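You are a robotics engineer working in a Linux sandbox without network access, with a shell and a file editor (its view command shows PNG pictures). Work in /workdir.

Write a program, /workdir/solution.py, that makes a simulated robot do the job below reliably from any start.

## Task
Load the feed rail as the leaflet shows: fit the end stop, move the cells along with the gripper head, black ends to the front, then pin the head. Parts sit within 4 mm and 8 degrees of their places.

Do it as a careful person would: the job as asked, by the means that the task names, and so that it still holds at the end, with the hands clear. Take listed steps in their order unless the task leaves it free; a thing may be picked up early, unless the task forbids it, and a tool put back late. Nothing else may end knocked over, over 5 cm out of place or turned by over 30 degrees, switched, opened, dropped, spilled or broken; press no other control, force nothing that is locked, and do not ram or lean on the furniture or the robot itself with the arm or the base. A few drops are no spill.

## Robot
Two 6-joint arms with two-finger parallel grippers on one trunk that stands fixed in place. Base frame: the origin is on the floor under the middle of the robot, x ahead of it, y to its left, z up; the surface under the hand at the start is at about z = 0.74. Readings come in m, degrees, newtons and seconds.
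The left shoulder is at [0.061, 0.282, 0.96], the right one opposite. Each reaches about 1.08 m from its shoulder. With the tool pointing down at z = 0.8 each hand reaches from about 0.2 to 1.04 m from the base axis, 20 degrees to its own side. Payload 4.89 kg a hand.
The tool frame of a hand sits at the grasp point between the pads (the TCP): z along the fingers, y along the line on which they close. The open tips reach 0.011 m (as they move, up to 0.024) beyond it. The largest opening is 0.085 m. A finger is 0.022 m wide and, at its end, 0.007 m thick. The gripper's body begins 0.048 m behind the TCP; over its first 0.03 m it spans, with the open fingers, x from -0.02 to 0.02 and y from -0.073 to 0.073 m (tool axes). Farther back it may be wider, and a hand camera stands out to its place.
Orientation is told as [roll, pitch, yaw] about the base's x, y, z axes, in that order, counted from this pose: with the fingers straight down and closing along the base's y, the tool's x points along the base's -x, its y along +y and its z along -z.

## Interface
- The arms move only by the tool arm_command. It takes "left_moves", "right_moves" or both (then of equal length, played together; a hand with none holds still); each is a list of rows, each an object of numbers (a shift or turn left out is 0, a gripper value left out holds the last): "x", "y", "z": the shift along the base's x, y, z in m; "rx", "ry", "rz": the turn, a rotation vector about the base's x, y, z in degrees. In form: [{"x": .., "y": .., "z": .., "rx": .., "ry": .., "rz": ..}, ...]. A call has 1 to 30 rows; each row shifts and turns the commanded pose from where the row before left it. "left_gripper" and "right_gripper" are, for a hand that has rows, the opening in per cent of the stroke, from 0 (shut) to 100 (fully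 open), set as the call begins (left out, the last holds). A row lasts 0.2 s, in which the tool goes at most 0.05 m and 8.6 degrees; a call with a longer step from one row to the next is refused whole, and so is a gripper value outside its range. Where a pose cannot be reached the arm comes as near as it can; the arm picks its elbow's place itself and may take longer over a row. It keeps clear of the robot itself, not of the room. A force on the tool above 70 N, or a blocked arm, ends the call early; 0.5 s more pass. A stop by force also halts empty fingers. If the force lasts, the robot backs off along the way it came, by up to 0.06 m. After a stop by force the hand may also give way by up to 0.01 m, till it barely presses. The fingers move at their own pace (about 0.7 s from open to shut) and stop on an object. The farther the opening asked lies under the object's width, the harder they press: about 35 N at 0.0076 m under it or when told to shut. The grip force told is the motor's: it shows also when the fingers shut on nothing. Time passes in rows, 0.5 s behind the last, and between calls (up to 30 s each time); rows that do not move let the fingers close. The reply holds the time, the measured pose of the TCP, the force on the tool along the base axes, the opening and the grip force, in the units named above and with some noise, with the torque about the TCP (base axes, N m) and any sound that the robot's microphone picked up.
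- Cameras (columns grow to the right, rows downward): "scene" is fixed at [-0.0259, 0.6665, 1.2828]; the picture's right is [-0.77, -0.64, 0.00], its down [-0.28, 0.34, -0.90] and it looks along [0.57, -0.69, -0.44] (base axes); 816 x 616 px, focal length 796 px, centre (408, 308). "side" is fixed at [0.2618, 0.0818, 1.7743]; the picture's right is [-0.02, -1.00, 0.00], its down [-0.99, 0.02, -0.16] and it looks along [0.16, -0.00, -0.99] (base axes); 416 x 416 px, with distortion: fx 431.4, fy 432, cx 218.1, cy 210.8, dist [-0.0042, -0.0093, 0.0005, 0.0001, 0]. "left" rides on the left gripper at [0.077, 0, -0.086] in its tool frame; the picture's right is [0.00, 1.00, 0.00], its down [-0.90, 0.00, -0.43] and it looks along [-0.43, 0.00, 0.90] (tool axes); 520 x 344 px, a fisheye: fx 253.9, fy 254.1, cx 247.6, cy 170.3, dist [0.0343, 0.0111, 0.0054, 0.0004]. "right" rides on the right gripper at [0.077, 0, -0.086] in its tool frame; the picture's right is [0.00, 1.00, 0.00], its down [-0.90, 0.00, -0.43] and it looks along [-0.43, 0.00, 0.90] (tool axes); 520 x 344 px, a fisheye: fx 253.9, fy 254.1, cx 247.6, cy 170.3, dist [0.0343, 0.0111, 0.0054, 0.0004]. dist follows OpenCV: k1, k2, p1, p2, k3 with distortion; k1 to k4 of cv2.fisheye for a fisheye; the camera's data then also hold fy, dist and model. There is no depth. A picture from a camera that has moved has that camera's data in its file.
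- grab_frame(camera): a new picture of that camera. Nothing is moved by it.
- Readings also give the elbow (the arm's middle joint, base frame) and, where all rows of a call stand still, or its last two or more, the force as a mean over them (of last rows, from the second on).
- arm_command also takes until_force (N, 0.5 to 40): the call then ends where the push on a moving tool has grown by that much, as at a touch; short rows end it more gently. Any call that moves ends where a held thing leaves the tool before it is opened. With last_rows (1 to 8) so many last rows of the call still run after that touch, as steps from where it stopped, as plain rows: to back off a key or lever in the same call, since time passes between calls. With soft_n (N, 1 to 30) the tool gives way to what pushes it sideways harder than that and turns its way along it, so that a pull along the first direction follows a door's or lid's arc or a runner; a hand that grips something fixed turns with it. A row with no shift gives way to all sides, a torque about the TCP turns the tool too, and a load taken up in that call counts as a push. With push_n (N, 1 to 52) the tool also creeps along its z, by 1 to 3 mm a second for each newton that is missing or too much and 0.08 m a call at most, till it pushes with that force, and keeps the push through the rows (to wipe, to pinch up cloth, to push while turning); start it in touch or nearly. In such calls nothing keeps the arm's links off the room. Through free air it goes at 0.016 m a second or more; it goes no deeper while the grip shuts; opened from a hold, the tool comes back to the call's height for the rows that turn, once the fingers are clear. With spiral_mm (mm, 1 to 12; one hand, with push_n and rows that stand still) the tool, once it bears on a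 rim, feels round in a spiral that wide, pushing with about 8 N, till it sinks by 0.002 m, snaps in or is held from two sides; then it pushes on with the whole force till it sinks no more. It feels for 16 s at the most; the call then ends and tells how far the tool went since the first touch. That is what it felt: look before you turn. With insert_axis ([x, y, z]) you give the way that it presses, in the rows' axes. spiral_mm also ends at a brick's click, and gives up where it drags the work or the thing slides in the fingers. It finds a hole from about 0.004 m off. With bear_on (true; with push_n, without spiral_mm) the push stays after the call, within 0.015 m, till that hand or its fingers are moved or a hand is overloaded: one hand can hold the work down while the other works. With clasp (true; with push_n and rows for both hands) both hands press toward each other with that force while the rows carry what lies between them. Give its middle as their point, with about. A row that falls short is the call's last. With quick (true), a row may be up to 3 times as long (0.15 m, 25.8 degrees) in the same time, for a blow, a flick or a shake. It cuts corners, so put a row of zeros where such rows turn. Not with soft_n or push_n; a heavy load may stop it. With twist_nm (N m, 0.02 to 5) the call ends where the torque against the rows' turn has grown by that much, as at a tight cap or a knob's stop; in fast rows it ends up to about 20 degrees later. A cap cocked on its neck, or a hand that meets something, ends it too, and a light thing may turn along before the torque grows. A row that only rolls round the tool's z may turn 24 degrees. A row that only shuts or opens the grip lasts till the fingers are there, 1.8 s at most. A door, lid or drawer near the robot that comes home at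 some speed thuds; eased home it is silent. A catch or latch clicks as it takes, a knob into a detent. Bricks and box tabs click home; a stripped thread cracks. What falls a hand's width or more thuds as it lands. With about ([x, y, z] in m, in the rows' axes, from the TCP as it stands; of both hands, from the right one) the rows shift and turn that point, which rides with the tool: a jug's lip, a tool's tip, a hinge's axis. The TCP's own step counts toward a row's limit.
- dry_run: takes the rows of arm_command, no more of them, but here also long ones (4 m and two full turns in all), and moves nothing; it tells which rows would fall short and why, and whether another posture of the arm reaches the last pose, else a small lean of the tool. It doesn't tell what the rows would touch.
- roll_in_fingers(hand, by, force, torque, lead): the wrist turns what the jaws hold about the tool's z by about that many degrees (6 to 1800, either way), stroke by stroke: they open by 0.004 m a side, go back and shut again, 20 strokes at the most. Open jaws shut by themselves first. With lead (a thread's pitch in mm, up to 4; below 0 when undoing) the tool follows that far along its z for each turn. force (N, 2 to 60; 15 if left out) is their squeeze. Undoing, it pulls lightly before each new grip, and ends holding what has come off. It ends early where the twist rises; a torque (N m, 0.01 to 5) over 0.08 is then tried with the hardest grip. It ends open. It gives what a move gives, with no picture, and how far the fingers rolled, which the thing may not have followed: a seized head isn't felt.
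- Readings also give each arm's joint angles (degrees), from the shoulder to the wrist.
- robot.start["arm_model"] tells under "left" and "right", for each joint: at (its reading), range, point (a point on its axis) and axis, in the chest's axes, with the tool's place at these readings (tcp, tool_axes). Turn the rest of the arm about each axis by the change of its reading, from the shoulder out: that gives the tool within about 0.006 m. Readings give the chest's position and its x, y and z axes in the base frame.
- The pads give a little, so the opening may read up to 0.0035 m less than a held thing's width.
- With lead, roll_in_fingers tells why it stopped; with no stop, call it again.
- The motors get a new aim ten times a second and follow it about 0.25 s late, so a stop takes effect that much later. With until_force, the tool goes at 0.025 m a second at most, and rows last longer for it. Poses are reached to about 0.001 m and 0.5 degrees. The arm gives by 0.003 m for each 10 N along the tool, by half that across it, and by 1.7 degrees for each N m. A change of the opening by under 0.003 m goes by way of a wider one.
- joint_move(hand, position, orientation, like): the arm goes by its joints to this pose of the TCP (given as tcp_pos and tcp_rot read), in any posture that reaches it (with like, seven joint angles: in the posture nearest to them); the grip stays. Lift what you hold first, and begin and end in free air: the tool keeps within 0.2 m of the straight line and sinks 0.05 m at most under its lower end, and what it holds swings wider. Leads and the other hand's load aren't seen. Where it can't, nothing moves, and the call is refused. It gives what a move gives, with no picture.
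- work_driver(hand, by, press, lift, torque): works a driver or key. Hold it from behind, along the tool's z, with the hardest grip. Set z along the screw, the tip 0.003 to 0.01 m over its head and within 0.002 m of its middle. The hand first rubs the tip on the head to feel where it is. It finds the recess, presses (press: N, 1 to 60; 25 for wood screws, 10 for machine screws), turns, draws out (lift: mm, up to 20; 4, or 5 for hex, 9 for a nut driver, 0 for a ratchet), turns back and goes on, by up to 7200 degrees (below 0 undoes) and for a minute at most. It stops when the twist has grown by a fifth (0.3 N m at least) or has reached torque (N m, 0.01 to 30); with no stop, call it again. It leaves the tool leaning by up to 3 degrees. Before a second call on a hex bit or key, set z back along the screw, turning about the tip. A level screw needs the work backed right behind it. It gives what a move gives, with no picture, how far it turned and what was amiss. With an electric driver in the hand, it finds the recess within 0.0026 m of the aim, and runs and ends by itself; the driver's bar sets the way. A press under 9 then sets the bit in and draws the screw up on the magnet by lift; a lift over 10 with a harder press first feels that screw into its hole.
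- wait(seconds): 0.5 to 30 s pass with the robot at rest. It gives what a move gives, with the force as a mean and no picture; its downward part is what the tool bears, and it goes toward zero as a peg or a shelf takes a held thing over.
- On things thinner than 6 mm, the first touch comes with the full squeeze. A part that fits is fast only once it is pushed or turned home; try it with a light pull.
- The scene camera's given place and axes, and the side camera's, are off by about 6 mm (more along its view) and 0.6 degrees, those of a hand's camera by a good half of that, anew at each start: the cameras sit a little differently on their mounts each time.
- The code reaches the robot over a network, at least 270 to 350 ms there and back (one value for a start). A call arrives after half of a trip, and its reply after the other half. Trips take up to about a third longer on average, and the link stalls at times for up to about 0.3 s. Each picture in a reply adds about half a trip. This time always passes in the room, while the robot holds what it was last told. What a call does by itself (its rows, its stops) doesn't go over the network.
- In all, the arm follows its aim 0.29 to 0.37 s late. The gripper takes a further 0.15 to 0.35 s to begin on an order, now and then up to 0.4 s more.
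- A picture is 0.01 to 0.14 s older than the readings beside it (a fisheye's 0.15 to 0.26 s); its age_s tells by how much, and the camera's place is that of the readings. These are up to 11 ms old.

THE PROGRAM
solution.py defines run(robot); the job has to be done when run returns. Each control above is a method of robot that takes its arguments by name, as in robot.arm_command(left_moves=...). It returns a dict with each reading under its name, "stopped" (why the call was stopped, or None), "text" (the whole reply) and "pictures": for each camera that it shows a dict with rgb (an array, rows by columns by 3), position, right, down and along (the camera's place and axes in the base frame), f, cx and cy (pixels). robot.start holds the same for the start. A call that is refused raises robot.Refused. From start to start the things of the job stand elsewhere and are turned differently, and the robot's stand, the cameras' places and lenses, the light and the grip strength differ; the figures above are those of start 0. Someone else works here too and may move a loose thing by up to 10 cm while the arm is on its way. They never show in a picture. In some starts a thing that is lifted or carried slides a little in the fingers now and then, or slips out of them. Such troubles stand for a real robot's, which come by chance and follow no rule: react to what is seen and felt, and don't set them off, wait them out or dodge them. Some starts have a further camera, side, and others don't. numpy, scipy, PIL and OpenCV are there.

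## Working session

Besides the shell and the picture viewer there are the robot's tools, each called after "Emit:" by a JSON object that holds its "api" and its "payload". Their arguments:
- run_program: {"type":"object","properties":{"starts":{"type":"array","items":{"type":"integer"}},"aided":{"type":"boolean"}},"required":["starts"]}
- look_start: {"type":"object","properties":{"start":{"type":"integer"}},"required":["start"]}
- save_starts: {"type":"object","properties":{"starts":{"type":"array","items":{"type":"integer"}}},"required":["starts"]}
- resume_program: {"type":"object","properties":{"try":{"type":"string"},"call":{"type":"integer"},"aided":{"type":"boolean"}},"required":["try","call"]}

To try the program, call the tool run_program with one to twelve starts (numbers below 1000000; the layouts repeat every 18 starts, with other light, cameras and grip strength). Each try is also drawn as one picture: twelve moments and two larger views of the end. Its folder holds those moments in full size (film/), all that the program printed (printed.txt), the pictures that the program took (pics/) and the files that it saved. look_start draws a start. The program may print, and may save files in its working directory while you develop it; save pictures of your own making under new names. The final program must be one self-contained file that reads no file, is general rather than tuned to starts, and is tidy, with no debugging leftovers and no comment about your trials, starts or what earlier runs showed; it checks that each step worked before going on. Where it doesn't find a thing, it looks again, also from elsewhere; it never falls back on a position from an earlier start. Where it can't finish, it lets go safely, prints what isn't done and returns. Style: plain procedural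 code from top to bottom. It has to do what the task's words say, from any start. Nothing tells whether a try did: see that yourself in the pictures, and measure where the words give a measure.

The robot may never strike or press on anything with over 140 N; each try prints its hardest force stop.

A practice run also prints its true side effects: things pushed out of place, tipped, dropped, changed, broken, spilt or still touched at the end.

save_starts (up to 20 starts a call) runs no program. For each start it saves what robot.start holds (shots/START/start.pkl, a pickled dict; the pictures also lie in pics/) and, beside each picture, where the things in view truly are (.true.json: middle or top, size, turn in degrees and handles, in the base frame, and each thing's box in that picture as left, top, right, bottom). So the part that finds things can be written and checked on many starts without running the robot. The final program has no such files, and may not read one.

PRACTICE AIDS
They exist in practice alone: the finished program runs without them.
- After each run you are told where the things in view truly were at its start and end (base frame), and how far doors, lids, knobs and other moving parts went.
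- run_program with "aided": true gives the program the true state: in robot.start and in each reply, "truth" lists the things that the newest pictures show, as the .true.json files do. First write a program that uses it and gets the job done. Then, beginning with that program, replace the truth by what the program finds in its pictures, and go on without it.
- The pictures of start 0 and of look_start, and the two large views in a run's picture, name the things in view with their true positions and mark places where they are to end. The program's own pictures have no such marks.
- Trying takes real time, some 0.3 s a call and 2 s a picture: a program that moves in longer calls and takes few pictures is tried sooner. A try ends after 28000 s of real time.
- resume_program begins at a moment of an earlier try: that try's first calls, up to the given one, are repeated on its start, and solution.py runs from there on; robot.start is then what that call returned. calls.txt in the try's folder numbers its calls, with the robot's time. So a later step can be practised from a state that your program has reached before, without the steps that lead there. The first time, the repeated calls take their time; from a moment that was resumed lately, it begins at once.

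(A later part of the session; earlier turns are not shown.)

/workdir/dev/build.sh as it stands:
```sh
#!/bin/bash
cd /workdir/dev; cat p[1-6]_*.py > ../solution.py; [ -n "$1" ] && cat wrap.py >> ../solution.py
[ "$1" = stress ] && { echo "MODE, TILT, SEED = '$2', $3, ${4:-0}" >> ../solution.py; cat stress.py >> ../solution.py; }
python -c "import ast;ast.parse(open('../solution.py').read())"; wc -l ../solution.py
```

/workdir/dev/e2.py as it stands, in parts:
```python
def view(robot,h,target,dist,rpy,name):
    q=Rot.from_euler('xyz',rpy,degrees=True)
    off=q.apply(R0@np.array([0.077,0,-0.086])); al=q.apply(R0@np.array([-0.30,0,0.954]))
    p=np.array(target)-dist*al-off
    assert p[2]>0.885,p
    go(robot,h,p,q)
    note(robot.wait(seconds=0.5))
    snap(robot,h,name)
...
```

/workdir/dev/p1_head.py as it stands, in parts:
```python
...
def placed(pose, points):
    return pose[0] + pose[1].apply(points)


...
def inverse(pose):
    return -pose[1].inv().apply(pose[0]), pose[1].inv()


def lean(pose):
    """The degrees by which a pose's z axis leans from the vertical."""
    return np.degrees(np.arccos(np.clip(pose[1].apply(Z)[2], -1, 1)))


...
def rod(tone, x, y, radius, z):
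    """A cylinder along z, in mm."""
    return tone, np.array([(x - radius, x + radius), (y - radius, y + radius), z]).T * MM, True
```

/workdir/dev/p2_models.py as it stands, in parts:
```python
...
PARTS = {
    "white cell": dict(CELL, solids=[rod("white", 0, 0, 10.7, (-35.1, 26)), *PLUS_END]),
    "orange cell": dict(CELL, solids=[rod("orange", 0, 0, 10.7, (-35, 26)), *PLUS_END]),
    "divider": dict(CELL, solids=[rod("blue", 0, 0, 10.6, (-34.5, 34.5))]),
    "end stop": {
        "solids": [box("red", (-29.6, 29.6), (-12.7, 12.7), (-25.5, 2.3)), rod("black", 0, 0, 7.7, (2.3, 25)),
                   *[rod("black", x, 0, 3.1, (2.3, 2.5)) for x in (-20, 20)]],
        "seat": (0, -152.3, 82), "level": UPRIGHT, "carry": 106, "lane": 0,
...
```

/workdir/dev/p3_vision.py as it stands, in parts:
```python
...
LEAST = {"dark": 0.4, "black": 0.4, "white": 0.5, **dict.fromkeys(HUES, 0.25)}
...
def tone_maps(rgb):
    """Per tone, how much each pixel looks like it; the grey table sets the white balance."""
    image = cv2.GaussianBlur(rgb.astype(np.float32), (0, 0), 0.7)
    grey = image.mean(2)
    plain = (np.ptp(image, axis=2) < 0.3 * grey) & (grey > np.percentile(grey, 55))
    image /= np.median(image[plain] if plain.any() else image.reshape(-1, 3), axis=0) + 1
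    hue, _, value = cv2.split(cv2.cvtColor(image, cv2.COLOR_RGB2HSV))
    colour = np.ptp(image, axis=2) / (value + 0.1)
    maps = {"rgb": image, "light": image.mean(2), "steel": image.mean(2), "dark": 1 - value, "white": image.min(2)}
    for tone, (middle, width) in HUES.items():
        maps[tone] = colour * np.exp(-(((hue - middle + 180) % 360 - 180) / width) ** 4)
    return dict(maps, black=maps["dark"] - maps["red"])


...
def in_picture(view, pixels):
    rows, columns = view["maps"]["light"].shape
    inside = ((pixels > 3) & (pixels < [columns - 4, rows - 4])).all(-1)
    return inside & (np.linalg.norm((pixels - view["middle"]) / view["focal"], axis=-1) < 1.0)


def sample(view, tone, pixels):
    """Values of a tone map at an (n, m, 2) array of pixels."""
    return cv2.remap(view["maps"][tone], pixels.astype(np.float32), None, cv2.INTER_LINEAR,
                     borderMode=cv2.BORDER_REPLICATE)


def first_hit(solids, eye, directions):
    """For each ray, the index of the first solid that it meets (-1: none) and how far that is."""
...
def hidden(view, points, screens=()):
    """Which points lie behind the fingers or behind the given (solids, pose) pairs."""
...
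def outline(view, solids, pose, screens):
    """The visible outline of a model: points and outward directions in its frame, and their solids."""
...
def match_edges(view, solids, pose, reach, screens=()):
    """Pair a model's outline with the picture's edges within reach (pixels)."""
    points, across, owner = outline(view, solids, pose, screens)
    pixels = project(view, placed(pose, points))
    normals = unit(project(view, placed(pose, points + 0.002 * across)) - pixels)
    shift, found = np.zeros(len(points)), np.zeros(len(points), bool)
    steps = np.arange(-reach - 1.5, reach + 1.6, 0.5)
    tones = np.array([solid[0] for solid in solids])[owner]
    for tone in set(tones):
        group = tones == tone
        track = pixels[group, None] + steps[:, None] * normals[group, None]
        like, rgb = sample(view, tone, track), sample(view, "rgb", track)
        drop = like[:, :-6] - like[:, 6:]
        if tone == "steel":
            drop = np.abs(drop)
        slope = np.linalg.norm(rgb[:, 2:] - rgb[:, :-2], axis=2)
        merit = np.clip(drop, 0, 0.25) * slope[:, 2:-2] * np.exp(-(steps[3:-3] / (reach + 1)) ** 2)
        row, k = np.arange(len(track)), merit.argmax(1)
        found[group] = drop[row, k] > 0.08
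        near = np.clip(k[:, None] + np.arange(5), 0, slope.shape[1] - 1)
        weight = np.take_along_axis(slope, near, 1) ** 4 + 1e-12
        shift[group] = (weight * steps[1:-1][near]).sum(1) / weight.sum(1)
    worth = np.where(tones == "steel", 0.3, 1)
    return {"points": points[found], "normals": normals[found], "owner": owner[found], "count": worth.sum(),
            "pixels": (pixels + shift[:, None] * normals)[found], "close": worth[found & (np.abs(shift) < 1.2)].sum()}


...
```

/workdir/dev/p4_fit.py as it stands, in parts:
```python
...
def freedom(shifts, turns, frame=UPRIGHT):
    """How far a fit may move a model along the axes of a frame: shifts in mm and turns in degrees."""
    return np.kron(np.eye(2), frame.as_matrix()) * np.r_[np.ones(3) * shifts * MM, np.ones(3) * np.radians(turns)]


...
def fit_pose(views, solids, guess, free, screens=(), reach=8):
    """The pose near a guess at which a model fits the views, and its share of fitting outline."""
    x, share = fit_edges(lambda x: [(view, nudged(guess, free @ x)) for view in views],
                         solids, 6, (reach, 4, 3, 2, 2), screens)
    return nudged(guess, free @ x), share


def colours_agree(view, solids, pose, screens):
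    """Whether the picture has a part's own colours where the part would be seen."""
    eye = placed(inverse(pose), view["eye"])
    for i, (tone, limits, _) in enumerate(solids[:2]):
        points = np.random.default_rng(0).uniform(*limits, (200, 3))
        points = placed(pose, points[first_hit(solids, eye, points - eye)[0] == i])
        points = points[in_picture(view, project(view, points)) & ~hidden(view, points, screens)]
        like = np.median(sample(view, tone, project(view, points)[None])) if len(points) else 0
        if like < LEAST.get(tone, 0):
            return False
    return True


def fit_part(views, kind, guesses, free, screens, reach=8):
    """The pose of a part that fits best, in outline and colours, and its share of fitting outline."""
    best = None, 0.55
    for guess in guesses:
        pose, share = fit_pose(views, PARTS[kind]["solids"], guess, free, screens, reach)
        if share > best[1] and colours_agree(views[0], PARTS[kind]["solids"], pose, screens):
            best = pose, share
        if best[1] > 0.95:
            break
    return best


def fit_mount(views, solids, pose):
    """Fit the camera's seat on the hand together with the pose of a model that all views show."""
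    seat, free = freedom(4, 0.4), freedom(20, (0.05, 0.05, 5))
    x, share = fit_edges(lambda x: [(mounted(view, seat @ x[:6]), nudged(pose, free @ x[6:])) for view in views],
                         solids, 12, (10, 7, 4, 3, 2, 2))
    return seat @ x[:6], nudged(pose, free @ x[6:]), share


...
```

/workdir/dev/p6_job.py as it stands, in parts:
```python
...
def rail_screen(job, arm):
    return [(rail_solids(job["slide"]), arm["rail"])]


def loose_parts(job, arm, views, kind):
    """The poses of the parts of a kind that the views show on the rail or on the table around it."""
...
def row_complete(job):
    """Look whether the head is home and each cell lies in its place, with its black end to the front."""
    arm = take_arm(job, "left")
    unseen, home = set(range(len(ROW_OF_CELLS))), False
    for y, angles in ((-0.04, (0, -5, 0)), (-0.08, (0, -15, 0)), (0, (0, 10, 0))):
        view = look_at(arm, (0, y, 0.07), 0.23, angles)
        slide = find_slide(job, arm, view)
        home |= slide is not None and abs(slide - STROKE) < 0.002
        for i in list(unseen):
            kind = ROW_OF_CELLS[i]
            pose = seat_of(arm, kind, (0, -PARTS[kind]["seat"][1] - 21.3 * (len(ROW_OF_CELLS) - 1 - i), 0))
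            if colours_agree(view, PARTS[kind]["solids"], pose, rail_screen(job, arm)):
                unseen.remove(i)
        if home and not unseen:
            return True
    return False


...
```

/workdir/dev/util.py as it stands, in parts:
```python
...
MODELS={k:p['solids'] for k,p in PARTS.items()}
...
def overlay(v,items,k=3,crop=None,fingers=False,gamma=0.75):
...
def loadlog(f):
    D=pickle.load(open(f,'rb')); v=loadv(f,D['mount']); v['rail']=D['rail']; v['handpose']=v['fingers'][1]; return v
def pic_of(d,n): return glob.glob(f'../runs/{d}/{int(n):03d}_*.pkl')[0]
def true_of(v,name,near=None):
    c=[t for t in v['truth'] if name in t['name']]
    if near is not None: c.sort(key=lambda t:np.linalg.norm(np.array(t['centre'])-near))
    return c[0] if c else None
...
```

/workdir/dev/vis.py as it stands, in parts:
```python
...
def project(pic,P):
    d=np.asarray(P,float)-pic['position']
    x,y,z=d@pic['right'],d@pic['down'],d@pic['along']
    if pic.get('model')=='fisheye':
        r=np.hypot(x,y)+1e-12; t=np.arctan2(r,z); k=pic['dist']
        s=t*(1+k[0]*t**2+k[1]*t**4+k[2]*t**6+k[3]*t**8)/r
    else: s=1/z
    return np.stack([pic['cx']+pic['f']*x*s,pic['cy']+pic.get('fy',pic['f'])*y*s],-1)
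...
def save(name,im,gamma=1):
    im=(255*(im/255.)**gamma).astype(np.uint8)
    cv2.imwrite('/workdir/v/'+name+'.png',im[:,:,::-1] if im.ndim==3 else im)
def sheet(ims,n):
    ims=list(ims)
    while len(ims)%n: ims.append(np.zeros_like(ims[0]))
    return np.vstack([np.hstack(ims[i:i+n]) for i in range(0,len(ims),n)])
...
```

```bash
cd /workdir/dev; export OMP_NUM_THREADS=1; python s3.py; python - <<'E'
import re
s=open('p3_vision.py').read()
s=s.replace('''    worth = np.where(tones == "steel", 0.3, 1)
''','''    worth = np.where(np.isin(tones, ("steel", "hole")), 0.25, 1)
''')
s=s.replace('''    return dict(maps, black=maps["dark"] - maps["red"])''','''    return dict(maps, black=maps["dark"] - maps["red"], hole=maps["dark"] - maps["red"])''')
open('p3_vision.py','w').write(s)
s=open('p2_models.py').read()
s=s.replace('''*[rod("black", x, 0, 3.1, (2.3, 2.5))''','''*[rod("hole", x, 0, 3.1, (2.3, 2.5))''')
open('p2_models.py','w').write(s)
E
python s3.py
```

```text
015_start3 22 90 [([26.0, 1.0, -0.0], 90, 0.67)] 0.9
015_start3 (24, 23) 90 [([25.0, 1.0, 0.0], 90, 0.66), ([25.0, 1.0, 0.0], 90, 0.66)] 2.6
015_start3 (28, 27) 90 [([2.0, 1.0, -0.0], 90, 0.75)] 3.6
015_start3 29 90 [([1.0, -2.0, 3.0], 92, 0.69), ([27.0, 7.0, -5.0], 91, 0.62)] 1.6
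015_start3 33 90 [([25.0, 1.0, 1.0], 89, 0.68)] 1.4
015_start3 (26, 25) 90 [([2.0, 1.0, 0.0], 90, 0.95), ([2.0, 1.0, 0.0], 90, 0.95)] 6.7
015_start0 19 134 [([-17.0, -6.0, -2.0], 96, 0.69)] 3.4
015_start0 (21, 20) 134 [([1.0, 1.0, -0.0], 135, 0.75)] 10.2
015_start0 27 134 [([1.0, -1.0, 0.0], 135, 0.91)] 3.1
015_start0 34 134 [([-9.0, -9.0, -14.0], 90, 0.65)] 2.0
015_start0 (36, 35) 134 [([0.0, 0.0, -0.0], 135, 0.91)] 7.5
015_start1 22 88 [([1.0, 1.0, -3.0], 85, 0.83)] 1.2
015_start1 (24, 23) 88 [([-2.0, -20.0, -4.0], 103, 0.55), ([0.0, -1.0, -1.0], 89, 0.79)] 2.7
015_start1 (31, 30) 88 [([0.0, -1.0, -0.0], 88, 0.81)] 4.1
old 19 [-1.05 -0.01 -0.7  -0.16  0.11  0.28  0.91] [1.09 0.58 0.56 0.36 0.36 0.46 0.02]
new 19 [-1.04 -0.04 -0.71 -0.18  0.11  0.21  0.9 ] [1.08 0.58 0.54 0.36 0.36 0.43 0.03]
015_start3 22 90 [([3.0, 1.0, -0.0], 88, 0.78)] 1.9
015_start3 (24, 23) 90 [([25.0, 1.0, 0.0], 90, 0.66), ([25.0, 1.0, 0.0], 90, 0.66)] 5.0
015_start3 (28, 27) 90 [([2.0, 1.0, -0.0], 90, 0.87)] 7.3
015_start3 29 90 [([1.0, -2.0, 3.0], 92, 0.75), ([3.0, 3.0, -3.0], 90, 0.67)] 2.6
015_start3 33 90 [([2.0, 1.0, 1.0], 91, 0.72)] 1.9
015_start3 (26, 25) 90 [([2.0, 1.0, 0.0], 90, 0.95), ([2.0, 1.0, 0.0], 90, 0.95)] 4.8
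015_start0 19 134 [([-17.0, -6.0, -2.0], 96, 0.69)] 2.6
015_start0 (21, 20) 134 [([1.0, 1.0, -0.0], 135, 0.75)] 10.0
015_start0 27 134 [([1.0, -1.0, 0.0], 135, 0.91)] 2.9
015_start0 34 134 [([-9.0, -9.0, -14.0], 90, 0.65)] 1.7
015_start0 (36, 35) 134 [([0.0, 0.0, -0.0], 135, 0.91)] 6.2
015_start1 22 88 [([1.0, 1.0, -3.0], 85, 0.83)] 1.5
015_start1 (24, 23) 88 [([-2.0, -20.0, -4.0], 103, 0.55), ([0.0, -1.0, -1.0], 89, 0.79)] 2.6
015_start1 (31, 30) 88 [([0.0, -1.0, -0.0], 88, 0.81)] 2.6
old 19 [-1.06 -0.01 -0.7  -0.15  0.09  0.29  0.89] [1.09 0.58 0.55 0.35 0.36 0.48 0.03]
new 19 [-1.04 -0.04 -0.71 -0.18  0.11  0.21  0.88] [1.08 0.58 0.54 0.36 0.36 0.43 0.03]
```

```bash
cd /workdir/dev; export OMP_NUM_THREADS=1; cat > s4.py <<'E'
from util import *
run='015_start3'
vs=[loadlog(pic_of(run,k)) for k in (24,23)]; v=vs[0]; t=true_of(v,'end stop')
job={'slide':0,'mishap':True}; arm={'rail':v['rail']}; scr=rail_screen(job,arm)
v22=loadlog(pic_of(run,22))
prev=loose_parts(job,arm,[v22],'end stop')[0][0]
M=MODELS['end stop']
p,s=fit_pose(vs,M,prev,freedom((6,6,3),(3,3,10)),scr)
print(np.round((p[0]-t['centre'])*1000),lean(p),s,colours_agree(vs[0],M,p,scr))
w=loose_parts(job,arm,vs,'end stop')[0][0]
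ims=[]
for q in (p,w):
  for u in vs:
    m=match_edges(u,M,q,2,scr); print(m['count'],m['close'],np.bincount(m['owner']))
    ims.append(overlay(u,[(M,q,scr)],k=3,crop=450))
save(sheet(ims,2) if False else np.vstack([np.hstack(ims[:2]),np.hstack(ims[2:])]))
E
python s4.py; cat vis.py | head -30
```

```text
[3. 1. 0.] 87.25972781013232 0.6418732782369146 True
189.0 142.0 [107  58  22  19]
171.0 95.0 [95 40 15 16]
151.0 107.0 [109]
135.0 83.0 [97  6]
import pickle,cv2,numpy as np,json
def load(f):
    if f.endswith('.pkl'): return pickle.load(open(f,'rb'))['pic']
    p=json.load(open(f.replace('.png','.json')))
    p={k:(np.array(v) if isinstance(v,list) else v) for k,v in p.items()}
    p['rgb']=cv2.imread(f)[:,:,::-1].copy()
    return p
def project(pic,P):
    d=np.asarray(P,float)-pic['position']
    x,y,z=d@pic['right'],d@pic['down'],d@pic['along']
    if pic.get('model')=='fisheye':
        r=np.hypot(x,y)+1e-12; t=np.arctan2(r,z); k=pic['dist']
        s=t*(1+k[0]*t**2+k[1]*t**4+k[2]*t**6+k[3]*t**8)/r
    else: s=1/z
    return np.stack([pic['cx']+pic['f']*x*s,pic['cy']+pic.get('fy',pic['f'])*y*s],-1)
def ray(pic,uv):
    uv=np.asarray(uv,float)
    a=(uv[...,0]-pic['cx'])/pic['f']; b=(uv[...,1]-pic['cy'])/pic.get('fy',pic['f'])
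    if pic.get('model')=='fisheye':
        td=np.hypot(a,b)+1e-12; t=td.copy(); k=pic['dist']
        for _ in range(10): t=td/(1+k[0]*t**2+k[1]*t**4+k[2]*t**6+k[3]*t**8)
        a,b,c=a/td*np.sin(t),b/td*np.sin(t),np.cos(t)
    else: c=np.ones_like(a)
    d=a[...,None]*pic['right']+b[...,None]*pic['down']+c[...,None]*pic['along']
    return d/np.linalg.norm(d,axis=-1,keepdims=True)
def plane(pic,o,u,v,w,h,res):
    a,b=np.meshgrid((np.arange(int(w/res))+.5)*res-w/2,(np.arange(int(h/res))+.5)*res-h/2)
    P=np.array(o)+a[...,None]*np.array(u)+b[...,None]*np.array(v)
    m=project(pic,P).astype(np.float32)
    return cv2.remap(pic['rgb'],m[...,0],m[...,1],cv2.INTER_CUBIC)Traceback (most recent call last):
  File "/workdir/dev/s4.py", line 16, in <module>
    save(sheet(ims,2) if False else np.vstack([np.hstack(ims[:2]),np.hstack(ims[2:])]))
    ~~~~^^^^^^^^^^^^^^^^^^^^^^^^^^^^^^^^^^^^^^^^^^^^^^^^^^^^^^^^^^^^^^^^^^^^^^^^^^^^^^^
TypeError: save() missing 1 required positional argument: 'im'
```

View /workdir/v/a.png

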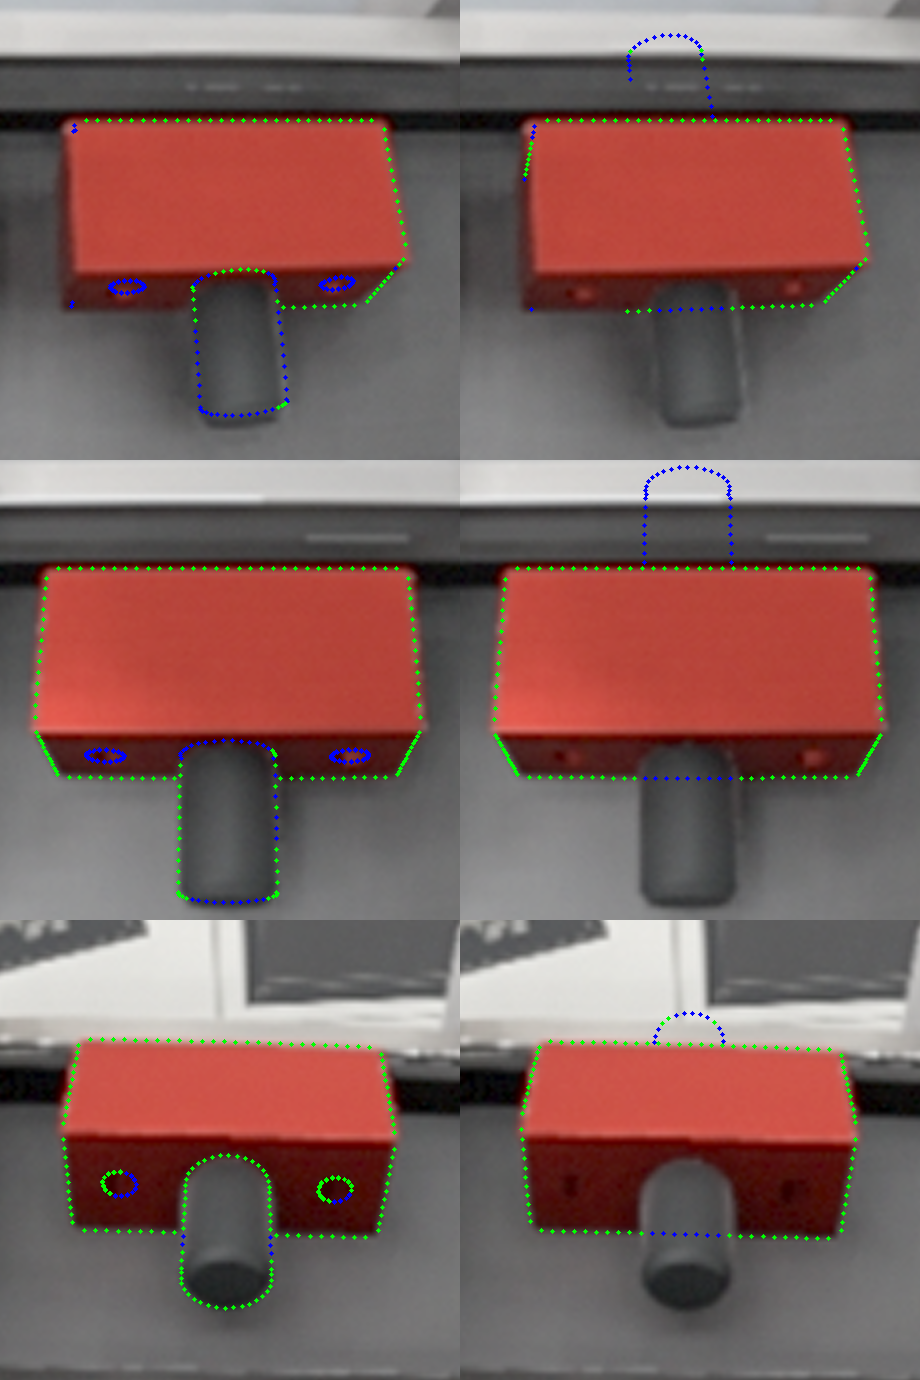

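```bash
cd /workdir/dev; export OMP_NUM_THREADS=1; python - <<'E'
s=open('p4_fit.py').read()
old=s[s.index('def colours_agree'):s.index('def fit_part')]
new='''def tone_seen(view, solids, index, pose, screens):
    """How much a view looks like the tone of one solid of a model, at points where that solid would be seen."""
    tone, limits, _ = solids[index]
    eye, points = placed(inverse(pose), view["eye"]), np.random.default_rng(0).uniform(*limits, (200, 3))
    points = placed(pose, points[first_hit(solids, eye, points - eye)[0] == index])
    points = points[in_picture(view, project(view, points)) & ~hidden(view, points, screens)]
    return sample(view, tone, project(view, points)[None])[0] if len(points) else []


def colours_agree(views, solids, pose, screens):
    """Whether the pictures have a part's own colours where the part would be seen."""
    for index, (tone, _, _) in enumerate(solids[:2]):
        like = np.concatenate([tone_seen(view, solids, index, pose, screens) for view in views])
        if (np.median(like) if len(like) else 0) < LEAST.get(tone, 0):
            return False
    return True


'''
s=s.replace(old,new).replace('colours_agree(views[0], PARTS','colours_agree(views, PARTS')
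open('p4_fit.py','w').write(s)
s=open('p6_job.py').read()
s=s.replace('colours_agree(view, PARTS','colours_agree([view], PARTS')
open('p6_job.py','w').write(s)
E
python s3.py; sed -i 's/colours_agree(vs\[0\]/colours_agree(vs/' s4.py; grep -n "def save" -A6 vis.py
```

```text
015_start3 22 90 [([3.0, 1.0, -0.0], 88, 0.78)] 1.9
015_start3 (24, 23) 90 [([25.0, 1.0, 0.0], 90, 0.66), ([25.0, 1.0, 0.0], 90, 0.66)] 6.0
015_start3 (28, 27) 90 [([2.0, 1.0, -0.0], 90, 0.87)] 8.0
015_start3 29 90 [([1.0, -2.0, 3.0], 92, 0.75), ([3.0, 3.0, -3.0], 90, 0.67)] 3.2
015_start3 33 90 [([2.0, 1.0, 1.0], 91, 0.72)] 1.3
015_start3 (26, 25) 90 [([2.0, 1.0, 0.0], 90, 0.95), ([2.0, 1.0, 0.0], 90, 0.95)] 2.7
015_start0 19 134 [([-17.0, -6.0, -2.0], 96, 0.69)] 1.4
015_start0 (21, 20) 134 [([1.0, 1.0, -0.0], 135, 0.75)] 4.9
015_start0 27 134 [([1.0, -1.0, 0.0], 135, 0.91)] 1.4
015_start0 34 134 [([-9.0, -9.0, -14.0], 90, 0.65)] 0.9
015_start0 (36, 35) 134 [([0.0, 0.0, -0.0], 135, 0.91)] 3.7
015_start1 22 88 [([1.0, 1.0, -3.0], 85, 0.83)] 0.9
015_start1 (24, 23) 88 [([-2.0, -20.0, -4.0], 103, 0.55), ([0.0, -1.0, -1.0], 89, 0.79)] 2.7
015_start1 (31, 30) 88 [([0.0, -1.0, -0.0], 88, 0.81)] 2.6
old 19 [-1.06 -0.01 -0.7  -0.15  0.09  0.29  0.89] [1.09 0.58 0.55 0.35 0.36 0.48 0.03]
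new 19 [-1.04 -0.04 -0.71 -0.18  0.11  0.21  0.88] [1.08 0.58 0.54 0.36 0.36 0.43 0.03]
37:def save(name,im,gamma=1):
38-    im=(255*(im/255.)**gamma).astype(np.uint8)
39-    cv2.imwrite('/workdir/v/'+name+'.png',im[:,:,::-1] if im.ndim==3 else im)
40-def sheet(ims,n):
41-    ims=list(ims)
42-    while len(ims)%n: ims.append(np.zeros_like(ims[0]))
43-    return np.vstack([np.hstack(ims[i:i+n]) for i in range(0,len(ims),n)])
```

```bash
cd /workdir/dev; export OMP_NUM_THREADS=1; sed -i "s/^save(.*/save('a',sheet(ims,2))/" s4.py; cat >> s4.py <<'E'
for q in (p,w):
  for u in vs: print(np.round(np.percentile(tone_seen(u,M,1,q,scr),[10,25,50,75]),2) if len(tone_seen(u,M,1,q,scr)) else None)
E
python s4.py
```

```text
[3. 1. 0.] 87.25972781013232 0.6418732782369146 True
189.0 142.0 [107  58  22  19]
171.0 95.0 [95 40 15 16]
151.0 107.0 [109]
135.0 83.0 [97  6]
[0.73 0.76 0.81 0.84]
[0.77 0.8  0.83 0.85]
[-0.02  0.24  0.77  0.79]
[0.08 0.44 0.77 0.82]
```

View /workdir/v/a.png

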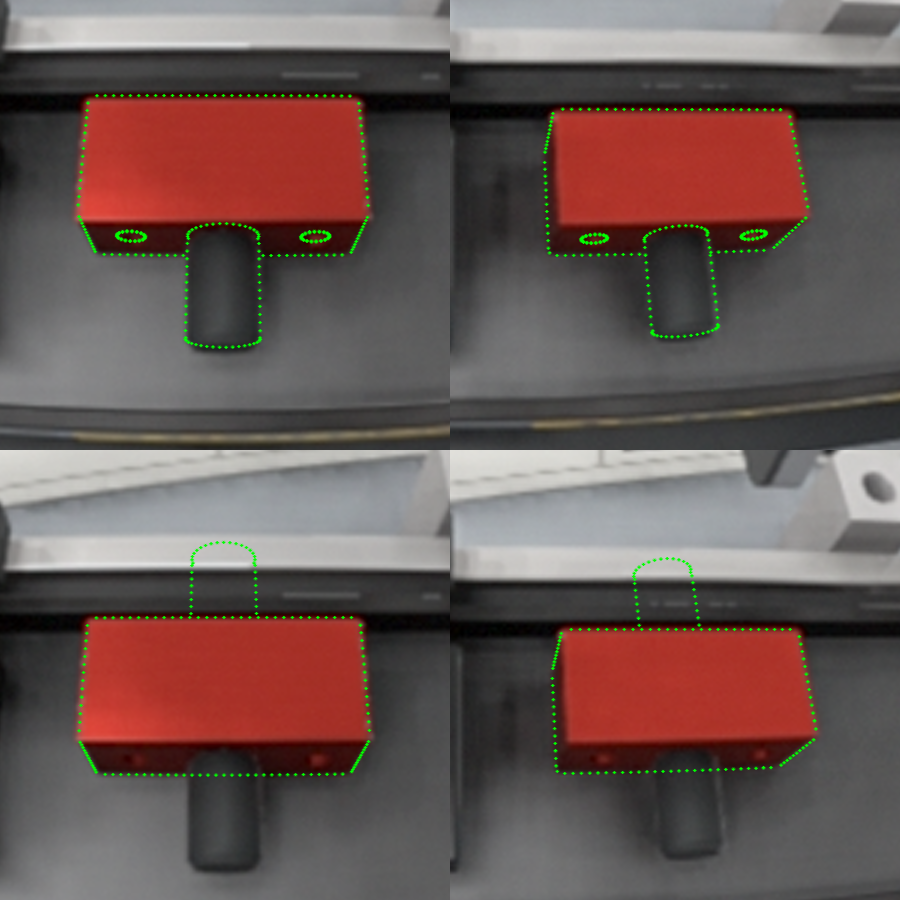

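```bash
cd /workdir/dev; export OMP_NUM_THREADS=1; python - <<'E'
s=open('p3_vision.py').read()
s=s.replace('''    tones = np.array([solid[0] for solid in solids])[owner]
    for tone in set(tones):''','''    tones = np.array([solid[0] for solid in solids])[owner]
    worth = np.where(np.isin(tones, ("steel", "hole")), 0.25, 1)
    for tone in set(tones):''')
s=s.replace('''        shift[group] = (weight * steps[1:-1][near]).sum(1) / weight.sum(1)
    worth = np.where(np.isin(tones, ("steel", "hole")), 0.25, 1)
''','''        shift[group] = (weight * steps[1:-1][near]).sum(1) / weight.sum(1)
        if tone == "black":
            worth[group] = found[group] | (like.min(1) < 0.6)
''')
open('p3_vision.py','w').write(s)
E
python s3.py
```

```text
015_start3 22 90 [([3.0, 1.0, -0.0], 88, 0.79)] 0.9
015_start3 (24, 23) 90 [([25.0, 1.0, 0.0], 90, 0.72), ([25.0, 1.0, 0.0], 90, 0.72)] 2.6
015_start3 (28, 27) 90 [([-7.0, -9.0, 6.0], 144, 0.56), ([2.0, 1.0, -0.0], 90, 0.89)] 4.3
015_start3 29 90 [([1.0, -2.0, 3.0], 92, 0.78), ([3.0, 3.0, -3.0], 90, 0.7)] 2.1
015_start3 33 90 [([25.0, 1.0, 1.0], 89, 0.74)] 1.2
015_start3 (26, 25) 90 [([2.0, 1.0, 0.0], 90, 0.95), ([2.0, 1.0, 0.0], 90, 0.95)] 1.7
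015_start0 19 134 [([-17.0, -6.0, -2.0], 96, 0.69)] 2.1
015_start0 (21, 20) 134 [([1.0, 1.0, -0.0], 135, 0.75)] 6.6
015_start0 27 134 [([1.0, -1.0, 0.0], 135, 0.91)] 2.1
015_start0 34 134 [([-9.0, -9.0, -14.0], 90, 0.65)] 1.2
015_start0 (36, 35) 134 [([0.0, 0.0, -0.0], 135, 0.93)] 5.4
015_start1 22 88 [([1.0, 1.0, -3.0], 85, 0.94)] 1.7
015_start1 (24, 23) 88 [([-2.0, -20.0, -4.0], 103, 0.69), ([0.0, -1.0, -1.0], 89, 0.93)] 4.3
015_start1 (31, 30) 88 [([-2.0, -21.0, -4.0], 103, 0.66), ([0.0, -1.0, -0.0], 88, 0.94)] 5.0
old 19 [-1.06 -0.01 -0.7  -0.15  0.09  0.29  0.89] [1.09 0.58 0.55 0.35 0.36 0.48 0.03]
new 19 [-1.04 -0.04 -0.71 -0.18  0.11  0.21  0.89] [1.08 0.58 0.54 0.36 0.36 0.43 0.03]
```

```bash
cd /workdir/dev; export OMP_NUM_THREADS=1; python - <<'E'
s=open('p3_vision.py').read()
s=s.replace('''        if tone == "black":
            worth[group] = found[group] | (like.min(1) < 0.6)
''','')
s=s.replace('''    worth = np.where(np.isin(tones, ("steel", "hole")), 0.25, 1)
    for tone in set(tones):''','''    for tone in set(tones):''')
s=s.replace('''        shift[group] = (weight * steps[1:-1][near]).sum(1) / weight.sum(1)
''','''        shift[group] = (weight * steps[1:-1][near]).sum(1) / weight.sum(1)
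    worth = np.where(np.isin(tones, ("steel", "hole")), 0.25, 1)
''')
open('p3_vision.py','w').write(s)
s=open('p4_fit.py').read()
old=s[s.index('def fit_part'):s.index('def fit_mount')]
new='''def fit_part(views, kind, guesses, free, screens, reach=8):
    """The pose of a part that explains most edges and has its colours, and its share of fitting outline."""
    solids, best, most = PARTS[kind]["solids"], (None, 0), 0
    for guess in guesses:
        pose, share = fit_pose(views, solids, guess, free, screens, reach)
        if share > 0.55 and colours_agree(views, solids, pose, screens):
            evidence = share ** 2 * sum(match_edges(view, solids, pose, 2, screens)["close"] for view in views)
            if evidence > most:
                best, most = (pose, share), evidence
            if share > 0.95:
                break
    return best


'''
s=s.replace(old,new)
open('p4_fit.py','w').write(s)
E
python s3.py
```

```text
015_start3 22 90 [([3.0, 1.0, -0.0], 88, 0.78)] 2.1
015_start3 (24, 23) 90 [([2.0, 1.0, 0.0], 90, 0.64), ([2.0, 1.0, 0.0], 88, 0.65)] 5.7
015_start3 (28, 27) 90 [([2.0, 1.0, -0.0], 90, 0.87)] 7.8
015_start3 29 90 [([1.0, -2.0, 3.0], 92, 0.75), ([3.0, 3.0, -3.0], 90, 0.67)] 3.6
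015_start3 33 90 [([2.0, 1.0, 1.0], 91, 0.72)] 2.2
015_start3 (26, 25) 90 [([2.0, 1.0, 0.0], 90, 0.95), ([2.0, 1.0, 0.0], 90, 0.95)] 6.0
015_start0 19 134 [([-17.0, -6.0, -2.0], 96, 0.69)] 3.3
015_start0 (21, 20) 134 [([1.0, 1.0, -0.0], 135, 0.75)] 9.7
015_start0 27 134 [([1.0, -1.0, 0.0], 135, 0.91)] 2.9
015_start0 34 134 [([-9.0, -9.0, -14.0], 90, 0.65)] 1.9
015_start0 (36, 35) 134 [([0.0, 0.0, -0.0], 135, 0.91)] 6.9
015_start1 22 88 [([1.0, 1.0, -3.0], 85, 0.83)] 1.7
015_start1 (24, 23) 88 [([-2.0, -20.0, -4.0], 103, 0.55), ([0.0, -1.0, -1.0], 89, 0.79)] 5.7
015_start1 (31, 30) 88 [([0.0, -1.0, -0.0], 88, 0.81)] 4.3
old 19 [-1.06 -0.01 -0.7  -0.15  0.09  0.29  0.89] [1.09 0.58 0.55 0.35 0.36 0.48 0.03]
new 19 [-1.04 -0.04 -0.71 -0.18  0.11  0.21  0.88] [1.08 0.58 0.54 0.36 0.36 0.43 0.03]
```

```bash
cd /workdir/dev; ./build.sh stress stop+pin 30 1
```

```text
1066 ../solution.py
```

Emit:
{"api": "run_program", "payload": {"starts": [0,1,3,4,6,8,9,10], "aided": true}}

```text
start 0: the program ran to its end; ended at 581 s after 207 calls; force stops 0; side effects: none; picture: runs/016_start0/film.png
truly, at the start (base frame, m): trial cell middle [0.35, 0.179, 0.756], turned -80.0 degrees; trial cell middle [0.371, 0.054, 0.756], turned -80.0 degrees; trial cell middle [0.385, -0.028, 0.756], turned -80.0 degrees; round lot divider middle [0.357, 0.137, 0.756], turned -80.0 degrees; trial cell middle [0.343, 0.22, 0.756], turned -80.0 degrees; trial cell middle [0.364, 0.096, 0.756], turned -80.0 degrees; trial cell middle [0.378, 0.013, 0.756], turned -80.0 degrees; end stop middle [0.377, -0.122, 0.766], turned -74.0 degrees; lock pin middle [0.351, -0.213, 0.773], turned -57.0 degrees; sliding gripper head middle [0.555, 0.182, 0.828], slid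 to 0.0 (shut 0.0, open 0.149); pin block middle [0.351, -0.213, 0.759], turned -57.0 degrees; leaflet middle [0.789, 0.026, 0.873], turned -78.0 degrees; grooved cell tray middle [0.364, 0.096, 0.744], turned -80.0 degrees
truly, at the end (base frame, m): trial cell middle [0.35, 0.179, 0.756], turned -80.0 degrees; trial cell middle [0.371, 0.054, 0.756], turned -80.0 degrees; trial cell middle [0.385, -0.028, 0.756], turned -80.0 degrees; round lot divider middle [0.357, 0.137, 0.756], turned -80.0 degrees; trial cell middle [0.343, 0.22, 0.756], turned -80.0 degrees; trial cell middle [0.364, 0.096, 0.756], turned -80.0 degrees; trial cell middle [0.378, 0.013, 0.756], turned -80.0 degrees; end stop middle [0.533, -0.153, 0.822], turned -90.0 degrees; lock pin middle [0.61, 0.035, 0.827], turned -12.0 degrees; pin block middle [0.351, -0.213, 0.759], turned -57.0 degrees
truly, parts that move: sliding gripper head slides from 0 (shut) to 149 (open) mm: 0 at the start, 0 to 149.2 on the way, 149.1 at the end
!! 92.0 stopped in row 4 (right hand): the held thing left the tool; the commanded pose is now the measured one []
!! 341.3 stopped in row 12 (right hand): the held thing left the tool; the commanded pose is now the measured one ['heard: thud']
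!! 445.4 stopped in row 17 (right hand): the held thing left the tool; the commanded pose is now the measured one []
Not finished: stress stop=True pin=True.

start 1: the program ran to its end; ended at 349 s after 131 calls; force stops 0; side effects: none; picture: runs/016_start1/film.png
truly, at the start (base frame, m): trial cell middle [0.425, 0.141, 0.756], turned -97.0 degrees; trial cell middle [0.41, 0.015, 0.756], turned -97.0 degrees; trial cell middle [0.401, -0.068, 0.756], turned -97.0 degrees; round lot divider middle [0.42, 0.099, 0.756], turned -97.0 degrees; trial cell middle [0.43, 0.182, 0.756], turned -97.0 degrees; trial cell middle [0.415, 0.057, 0.756], turned -97.0 degrees; trial cell middle [0.406, -0.026, 0.756], turned -97.0 degrees; end stop middle [0.443, -0.149, 0.766], turned -93.0 degrees; lock pin middle [0.441, -0.207, 0.773], turned -109.0 degrees; pin block middle [0.441, -0.207, 0.759], turned -109.0 degrees; sliding gripper head middle [0.605, 0.182, 0.828], slid to 0.0 (shut 0.0, open 0.149); grooved cell tray middle [0.415, 0.057, 0.744], turned -97.0 degrees; leaflet middle [0.861, 0.025, 0.873], turned -94.0 degrees
truly, at the end (base frame, m): trial cell middle [0.425, 0.141, 0.756], turned -97.0 degrees; trial cell middle [0.41, 0.015, 0.756], turned -97.0 degrees; trial cell middle [0.401, -0.068, 0.756], turned -97.0 degrees; round lot divider middle [0.42, 0.099, 0.756], turned -97.0 degrees; trial cell middle [0.43, 0.182, 0.756], turned -97.0 degrees; trial cell middle [0.415, 0.057, 0.756], turned -97.0 degrees; trial cell middle [0.406, -0.026, 0.756], turned -97.0 degrees; end stop middle [0.582, -0.153, 0.822], turned -90.0 degrees; lock pin middle [0.727, 0.177, 0.749], turned 72.0 degrees; pin block middle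 [0.441, -0.207, 0.759], turned -109.0 degrees
truly, parts that move: sliding gripper head slides from 0 (shut) to 149 (open) mm: 0 at the start, 0 to 149.2 on the way, 149.2 at the end
!! 78.8 stopped in row 7 (right hand): the held thing left the tool; the commanded pose is now the measured one []
Not finished: stress stop=True pin=False.

start 3: the program ran to its end; ended at 372 s after 150 calls; force stops 0; side effects: none; picture: runs/016_start3/film.png
truly, at the start (base frame, m): trial cell middle [0.341, 0.167, 0.756], turned -104.0 degrees; trial cell middle [0.311, 0.045, 0.756], turned -104.0 degrees; trial cell middle [0.291, -0.037, 0.756], turned -104.0 degrees; round lot divider middle [0.331, 0.126, 0.756], turned -104.0 degrees; trial cell middle [0.351, 0.208, 0.756], turned -104.0 degrees; trial cell middle [0.321, 0.086, 0.756], turned -104.0 degrees; trial cell middle [0.301, 0.004, 0.756], turned -104.0 degrees; end stop middle [0.37, -0.134, 0.766], turned -81.0 degrees; lock pin middle [0.367, -0.23, 0.773], turned -116.0 degrees; sliding gripper head middle [0.505, 0.182, 0.828], slid to 0.0 (shut 0.0, open 0.149); leaflet middle [0.705, 0.122, 0.873], turned -81.0 degrees; pin block middle [0.367, -0.23, 0.759], turned -116.0 degrees; grooved cell tray middle [0.321, 0.086, 0.744], turned -104.0 degrees
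truly, at the end (base frame, m): trial cell middle [0.341, 0.167, 0.756], turned -104.0 degrees; trial cell middle [0.311, 0.045, 0.756], turned -104.0 degrees; trial cell middle [0.29, -0.037, 0.756], turned -104.0 degrees; round lot divider middle [0.331, 0.126, 0.756], turned -104.0 degrees; trial cell middle [0.351, 0.208, 0.756], turned -104.0 degrees; trial cell middle [0.321, 0.086, 0.756], turned -104.0 degrees; trial cell middle [0.301, 0.004, 0.756], turned -104.0 degrees; end stop middle [0.482, -0.153, 0.822], turned 90.0 degrees; lock pin middle [0.56, 0.034, 0.827], turned 56.0 degrees; pin block middle [0.367, -0.23, 0.759], turned -116.0 degrees
truly, parts that move: sliding gripper head slides from 0 (shut) to 149 (open) mm: 0 at the start, 0 to 149.2 on the way, 149.2 at the end
!! 229.5 None ['heard: thud']
Not finished: stress stop=True pin=True.

start 4: the program ran to its end; ended at 746 s after 258 calls; force stops 0; side effects: none; picture: runs/016_start4/film.png
truly, at the start (base frame, m): trial cell middle [0.406, 0.168, 0.756], turned -89.0 degrees; trial cell middle [0.407, 0.042, 0.756], turned -89.0 degrees; trial cell middle [0.408, -0.042, 0.756], turned -89.0 degrees; round lot divider middle [0.406, 0.126, 0.756], turned -89.0 degrees; trial cell middle [0.405, 0.21, 0.756], turned -89.0 degrees; trial cell middle [0.407, 0.084, 0.756], turned -89.0 degrees; trial cell middle [0.408, 0.0, 0.756], turned -89.0 degrees; end stop middle [0.557, -0.241, 0.766], turned -80.0 degrees; lock pin middle [0.443, -0.218, 0.773], turned -118.0 degrees; pin block middle [0.443, -0.218, 0.759], turned -118.0 degrees; sliding gripper head middle [0.605, 0.182, 0.828], slid to 0.0 (shut 0.0, open 0.149); leaflet middle [0.837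, -0.084, 0.873], turned -82.0 degrees
truly, at the end (base frame, m): trial cell middle [0.406, 0.168, 0.756], turned -89.0 degrees; trial cell middle [0.407, 0.042, 0.756], turned -89.0 degrees; trial cell middle [0.408, -0.042, 0.756], turned -89.0 degrees; round lot divider middle [0.403, 0.126, 0.756], turned -89.0 degrees; trial cell middle [0.405, 0.21, 0.756], turned -89.0 degrees; trial cell middle [0.407, 0.084, 0.756], turned -89.0 degrees; trial cell middle [0.408, 0.0, 0.756], turned -89.0 degrees; end stop middle [0.582, -0.153, 0.822], turned 89.0 degrees; lock pin middle [0.66, 0.034, 0.827], turned 56.0 degrees; pin block middle [0.443, -0.218, 0.759], turned -118.0 degrees
truly, parts that move: sliding gripper head slides from 0 (shut) to 149 (open) mm: 0 at the start, 0 to 149.2 on the way, 149.2 at the end
!! 259.6 None ['heard: thud']
Not finished: stress stop=True pin=True.

start 6: the program ran to its end; ended at 401 s after 154 calls; force stops 0; side effects: none; picture: runs/016_start6/film.png
truly, at the start (base frame, m): trial cell middle [0.416, 0.116, 0.756], turned -90.0 degrees; trial cell middle [0.416, -0.01, 0.756], turned -90.0 degrees; trial cell middle [0.416, -0.094, 0.756], turned -90.0 degrees; round lot divider middle [0.416, 0.074, 0.756], turned -90.0 degrees; trial cell middle [0.416, 0.158, 0.756], turned -90.0 degrees; trial cell middle [0.416, 0.032, 0.756], turned -90.0 degrees; trial cell middle [0.416, -0.052, 0.756], turned -90.0 degrees; end stop middle [0.32, -0.131, 0.766], turned -69.0 degrees; lock pin middle [0.416, -0.273, 0.773], turned -85.0 degrees; sliding gripper head middle [0.555, 0.132, 0.828], slid to 0.0 (shut 0.0, open 0.149); pin block middle [0.416, -0.273, 0.759], turned -85.0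 degrees; grooved cell tray middle [0.416, 0.032, 0.744], turned -90.0 degrees; leaflet middle [0.793, -0.001, 0.873], turned -88.0 degrees
truly, at the end (base frame, m): trial cell middle [0.416, 0.116, 0.756], turned -91.0 degrees; trial cell middle [0.416, -0.011, 0.756], turned -90.0 degrees; trial cell middle [0.416, -0.094, 0.756], turned -90.0 degrees; round lot divider middle [0.416, 0.074, 0.756], turned -89.0 degrees; trial cell middle [0.416, 0.158, 0.756], turned -90.0 degrees; trial cell middle [0.416, 0.032, 0.756], turned -90.0 degrees; trial cell middle [0.416, -0.052, 0.756], turned -90.0 degrees; end stop middle [0.532, -0.203, 0.822], turned -90.0 degrees; lock pin middle [0.61, -0.014, 0.828], turned -56.0 degrees; pin block middle [0.416, -0.272, 0.759], turned -85.0 degrees
truly, parts that move: sliding gripper head slides from 0 (shut) to 149 (open) mm: 0 at the start, 0 to 149.2 on the way, 148.1 at the end
!! 120.4 stopped in row 17 (right hand): the held thing left the tool; the commanded pose is now the measured one ['heard: thud']
Not finished: stress stop=True pin=True.

start 8: the program ran to its end; ended at 612 s after 222 calls; force stops 0; side effects: none; picture: runs/016_start8/film.png
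truly, at the start (base frame, m): trial cell middle [0.337, 0.149, 0.756], turned -90.0 degrees; trial cell middle [0.336, 0.023, 0.756], turned -90.0 degrees; trial cell middle [0.336, -0.061, 0.756], turned -90.0 degrees; round lot divider middle [0.337, 0.107, 0.756], turned -90.0 degrees; trial cell middle [0.337, 0.191, 0.756], turned -90.0 degrees; trial cell middle [0.337, 0.065, 0.756], turned -90.0 degrees; trial cell middle [0.336, -0.019, 0.756], turned -90.0 degrees; end stop middle [0.338, -0.159, 0.766], turned -99.0 degrees; lock pin middle [0.385, -0.27, 0.773], turned -79.0 degrees; sliding gripper head middle [0.505, 0.182, 0.828], slid to 0.0 (shut 0.0, open 0.149); leaflet middle [0.733, 0.129, 0.873], turned -93.0 degrees; grooved cell tray middle [0.337, 0.065, 0.744], turned -90.0 degrees; pin block middle [0.385, -0.27, 0.759], turned -79.0 degrees
truly, at the end (base frame, m): trial cell middle [0.337, 0.149, 0.756], turned -90.0 degrees; trial cell middle [0.336, 0.023, 0.756], turned -90.0 degrees; trial cell middle [0.336, -0.061, 0.756], turned -90.0 degrees; round lot divider middle [0.337, 0.107, 0.756], turned -90.0 degrees; trial cell middle [0.337, 0.191, 0.756], turned -89.0 degrees; trial cell middle [0.336, 0.065, 0.756], turned -90.0 degrees; trial cell middle [0.336, -0.019, 0.756], turned -90.0 degrees; end stop middle [0.482, -0.153, 0.822], turned -90.0 degrees; lock pin middle [0.56, 0.035, 0.827], turned 101.0 degrees; pin block middle [0.385, -0.27, 0.759], turned -79.0 degrees
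truly, parts that move: sliding gripper head slides from 0 (shut) to 149 (open) mm: 0 at the start, 0 to 149.2 on the way, 148.5 at the end
!! 292.1 None ['left hand out of reach, approached as far as the arm can: row 3 (row 3: the arm would meet the other arm; short by 0.013 m and 0.0 degrees)']
!! 293.8 None ['left hand out of reach, approached as far as the arm can: row 1 (row 1: the arm would meet the other arm; short by 0.027 m and 0.0 degrees)']
!! 294.9 None ['left hand out of reach, approached as far as the arm can: row 1 (row 1: the arm would meet the other arm; short by 0.028 m and 0.0 degrees)']
!! 296.7 None ['left hand out of reach, approached as far as the arm can: row 1 (row 1: the arm would meet the other arm; short by 0.029 m and 0.0 degrees)']
!! 297.9 None ['left hand out of reach, approached as far as the arm can: row 1 (row 1: the arm would meet the other arm; short by 0.029 m and 0.0 degrees)']
!! 300.6 None ['left hand out of reach, approached as far as the arm can: row 1 (row 1: the arm would meet the other arm; short by 0.028 m and 0.0 degrees)']
!! 301.7 None ['left hand out of reach, approached as far as the arm can: row 1 (row 1: the arm would meet the other arm; short by 0.028 m and 0.0 degrees)']
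!! 389.3 None ['heard: thud']
Not finished: stress stop=True pin=True.

start 9: the program ran to its end; ended at 588 s after 222 calls; force stops 0; side effects: none; picture: runs/016_start9/film.png
truly, at the start (base frame, m): trial cell middle [0.362, 0.159, 0.756], turned -85.0 degrees; trial cell middle [0.372, 0.033, 0.756], turned -85.0 degrees; trial cell middle [0.379, -0.051, 0.756], turned -85.0 degrees; round lot divider middle [0.365, 0.117, 0.756], turned -85.0 degrees; trial cell middle [0.358, 0.201, 0.756], turned -85.0 degrees; trial cell middle [0.368, 0.075, 0.756], turned -85.0 degrees; trial cell middle [0.375, -0.009, 0.756], turned -85.0 degrees; end stop middle [0.387, -0.136, 0.766], turned 157.0 degrees; lock pin middle [0.445, -0.235, 0.773], turned -58.0 degrees; sliding gripper head middle [0.555, 0.182, 0.828], slid to 0.0 (shut 0.0, open 0.149); pin block middle [0.445, -0.235, 0.759], turned -58.0 degrees; leaflet middle [0.804, -0.082, 0.873], turned -95.0 degrees; grooved cell tray middle [0.368, 0.075, 0.744], turned -85.0 degrees
truly, at the end (base frame, m): trial cell middle [0.362, 0.159, 0.756], turned -85.0 degrees; trial cell middle [0.372, 0.033, 0.756], turned -85.0 degrees; trial cell middle [0.377, -0.051, 0.756], turned -86.0 degrees; round lot divider middle [0.365, 0.117, 0.756], turned -85.0 degrees; trial cell middle [0.358, 0.201, 0.756], turned -85.0 degrees; trial cell middle [0.368, 0.075, 0.756], turned -85.0 degrees; trial cell middle [0.375, -0.009, 0.756], turned -85.0 degrees; end stop middle [0.532, -0.153, 0.822], turned 90.0 degrees; lock pin middle [0.631, 0.053, 0.752], turned -82.0 degrees; pin block middle [0.445, -0.234, 0.759], turned -58.0 degrees
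truly, parts that move: sliding gripper head slides from 0 (shut) to 149 (open) mm: 0 at the start, 0 to 149.2 on the way, 149.2 at the end
!! 229.9 stopped in row 9 (right hand): the held thing left the tool; the commanded pose is now the measured one []
Not finished: stress stop=True pin=False.

start 10: the program ran to its end; ended at 491 s after 188 calls; force stops 0; side effects: none; picture: runs/016_start10/film.png
truly, at the start (base frame, m): trial cell middle [0.356, 0.217, 0.756], turned -98.0 degrees; trial cell middle [0.338, 0.092, 0.756], turned -98.0 degrees; trial cell middle [0.326, 0.009, 0.756], turned -98.0 degrees; round lot divider middle [0.35, 0.175, 0.756], turned -98.0 degrees; trial cell middle [0.362, 0.259, 0.756], turned -98.0 degrees; trial cell middle [0.344, 0.134, 0.756], turned -98.0 degrees; trial cell middle [0.332, 0.051, 0.756], turned -98.0 degrees; end stop middle [0.312, -0.066, 0.766], turned -84.0 degrees; lock pin middle [0.399, -0.279, 0.773], turned -107.0 degrees; sliding gripper head middle [0.505, 0.182, 0.828], slid to 0.0 (shut 0.0, open 0.149); pin block middle [0.399, -0.279, 0.759], turned -107.0 degrees; leaflet middle [0.727, 0.107, 0.873], turned -75.0 degrees
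truly, at the end (base frame, m): trial cell middle [0.356, 0.217, 0.756], turned -98.0 degrees; trial cell middle [0.338, 0.092, 0.756], turned -98.0 degrees; trial cell middle [0.326, 0.009, 0.756], turned -98.0 degrees; round lot divider middle [0.35, 0.176, 0.756], turned -98.0 degrees; trial cell middle [0.362, 0.259, 0.756], turned -98.0 degrees; trial cell middle [0.344, 0.134, 0.756], turned -98.0 degrees; trial cell middle [0.332, 0.051, 0.756], turned -98.0 degrees; end stop middle [0.482, -0.153, 0.822], turned -90.0 degrees; lock pin middle [0.56, 0.035, 0.827], turned -123.0 degrees; pin block middle [0.399, -0.279, 0.759], turned -107.0 degrees
truly, parts that move: sliding gripper head slides from 0 (shut) to 149 (open) mm: 0 at the start, 0 to 149.2 on the way, 149.1 at the end
!! 204.8 None ['heard: thud']
Not finished: stress stop=True pin=True.
```

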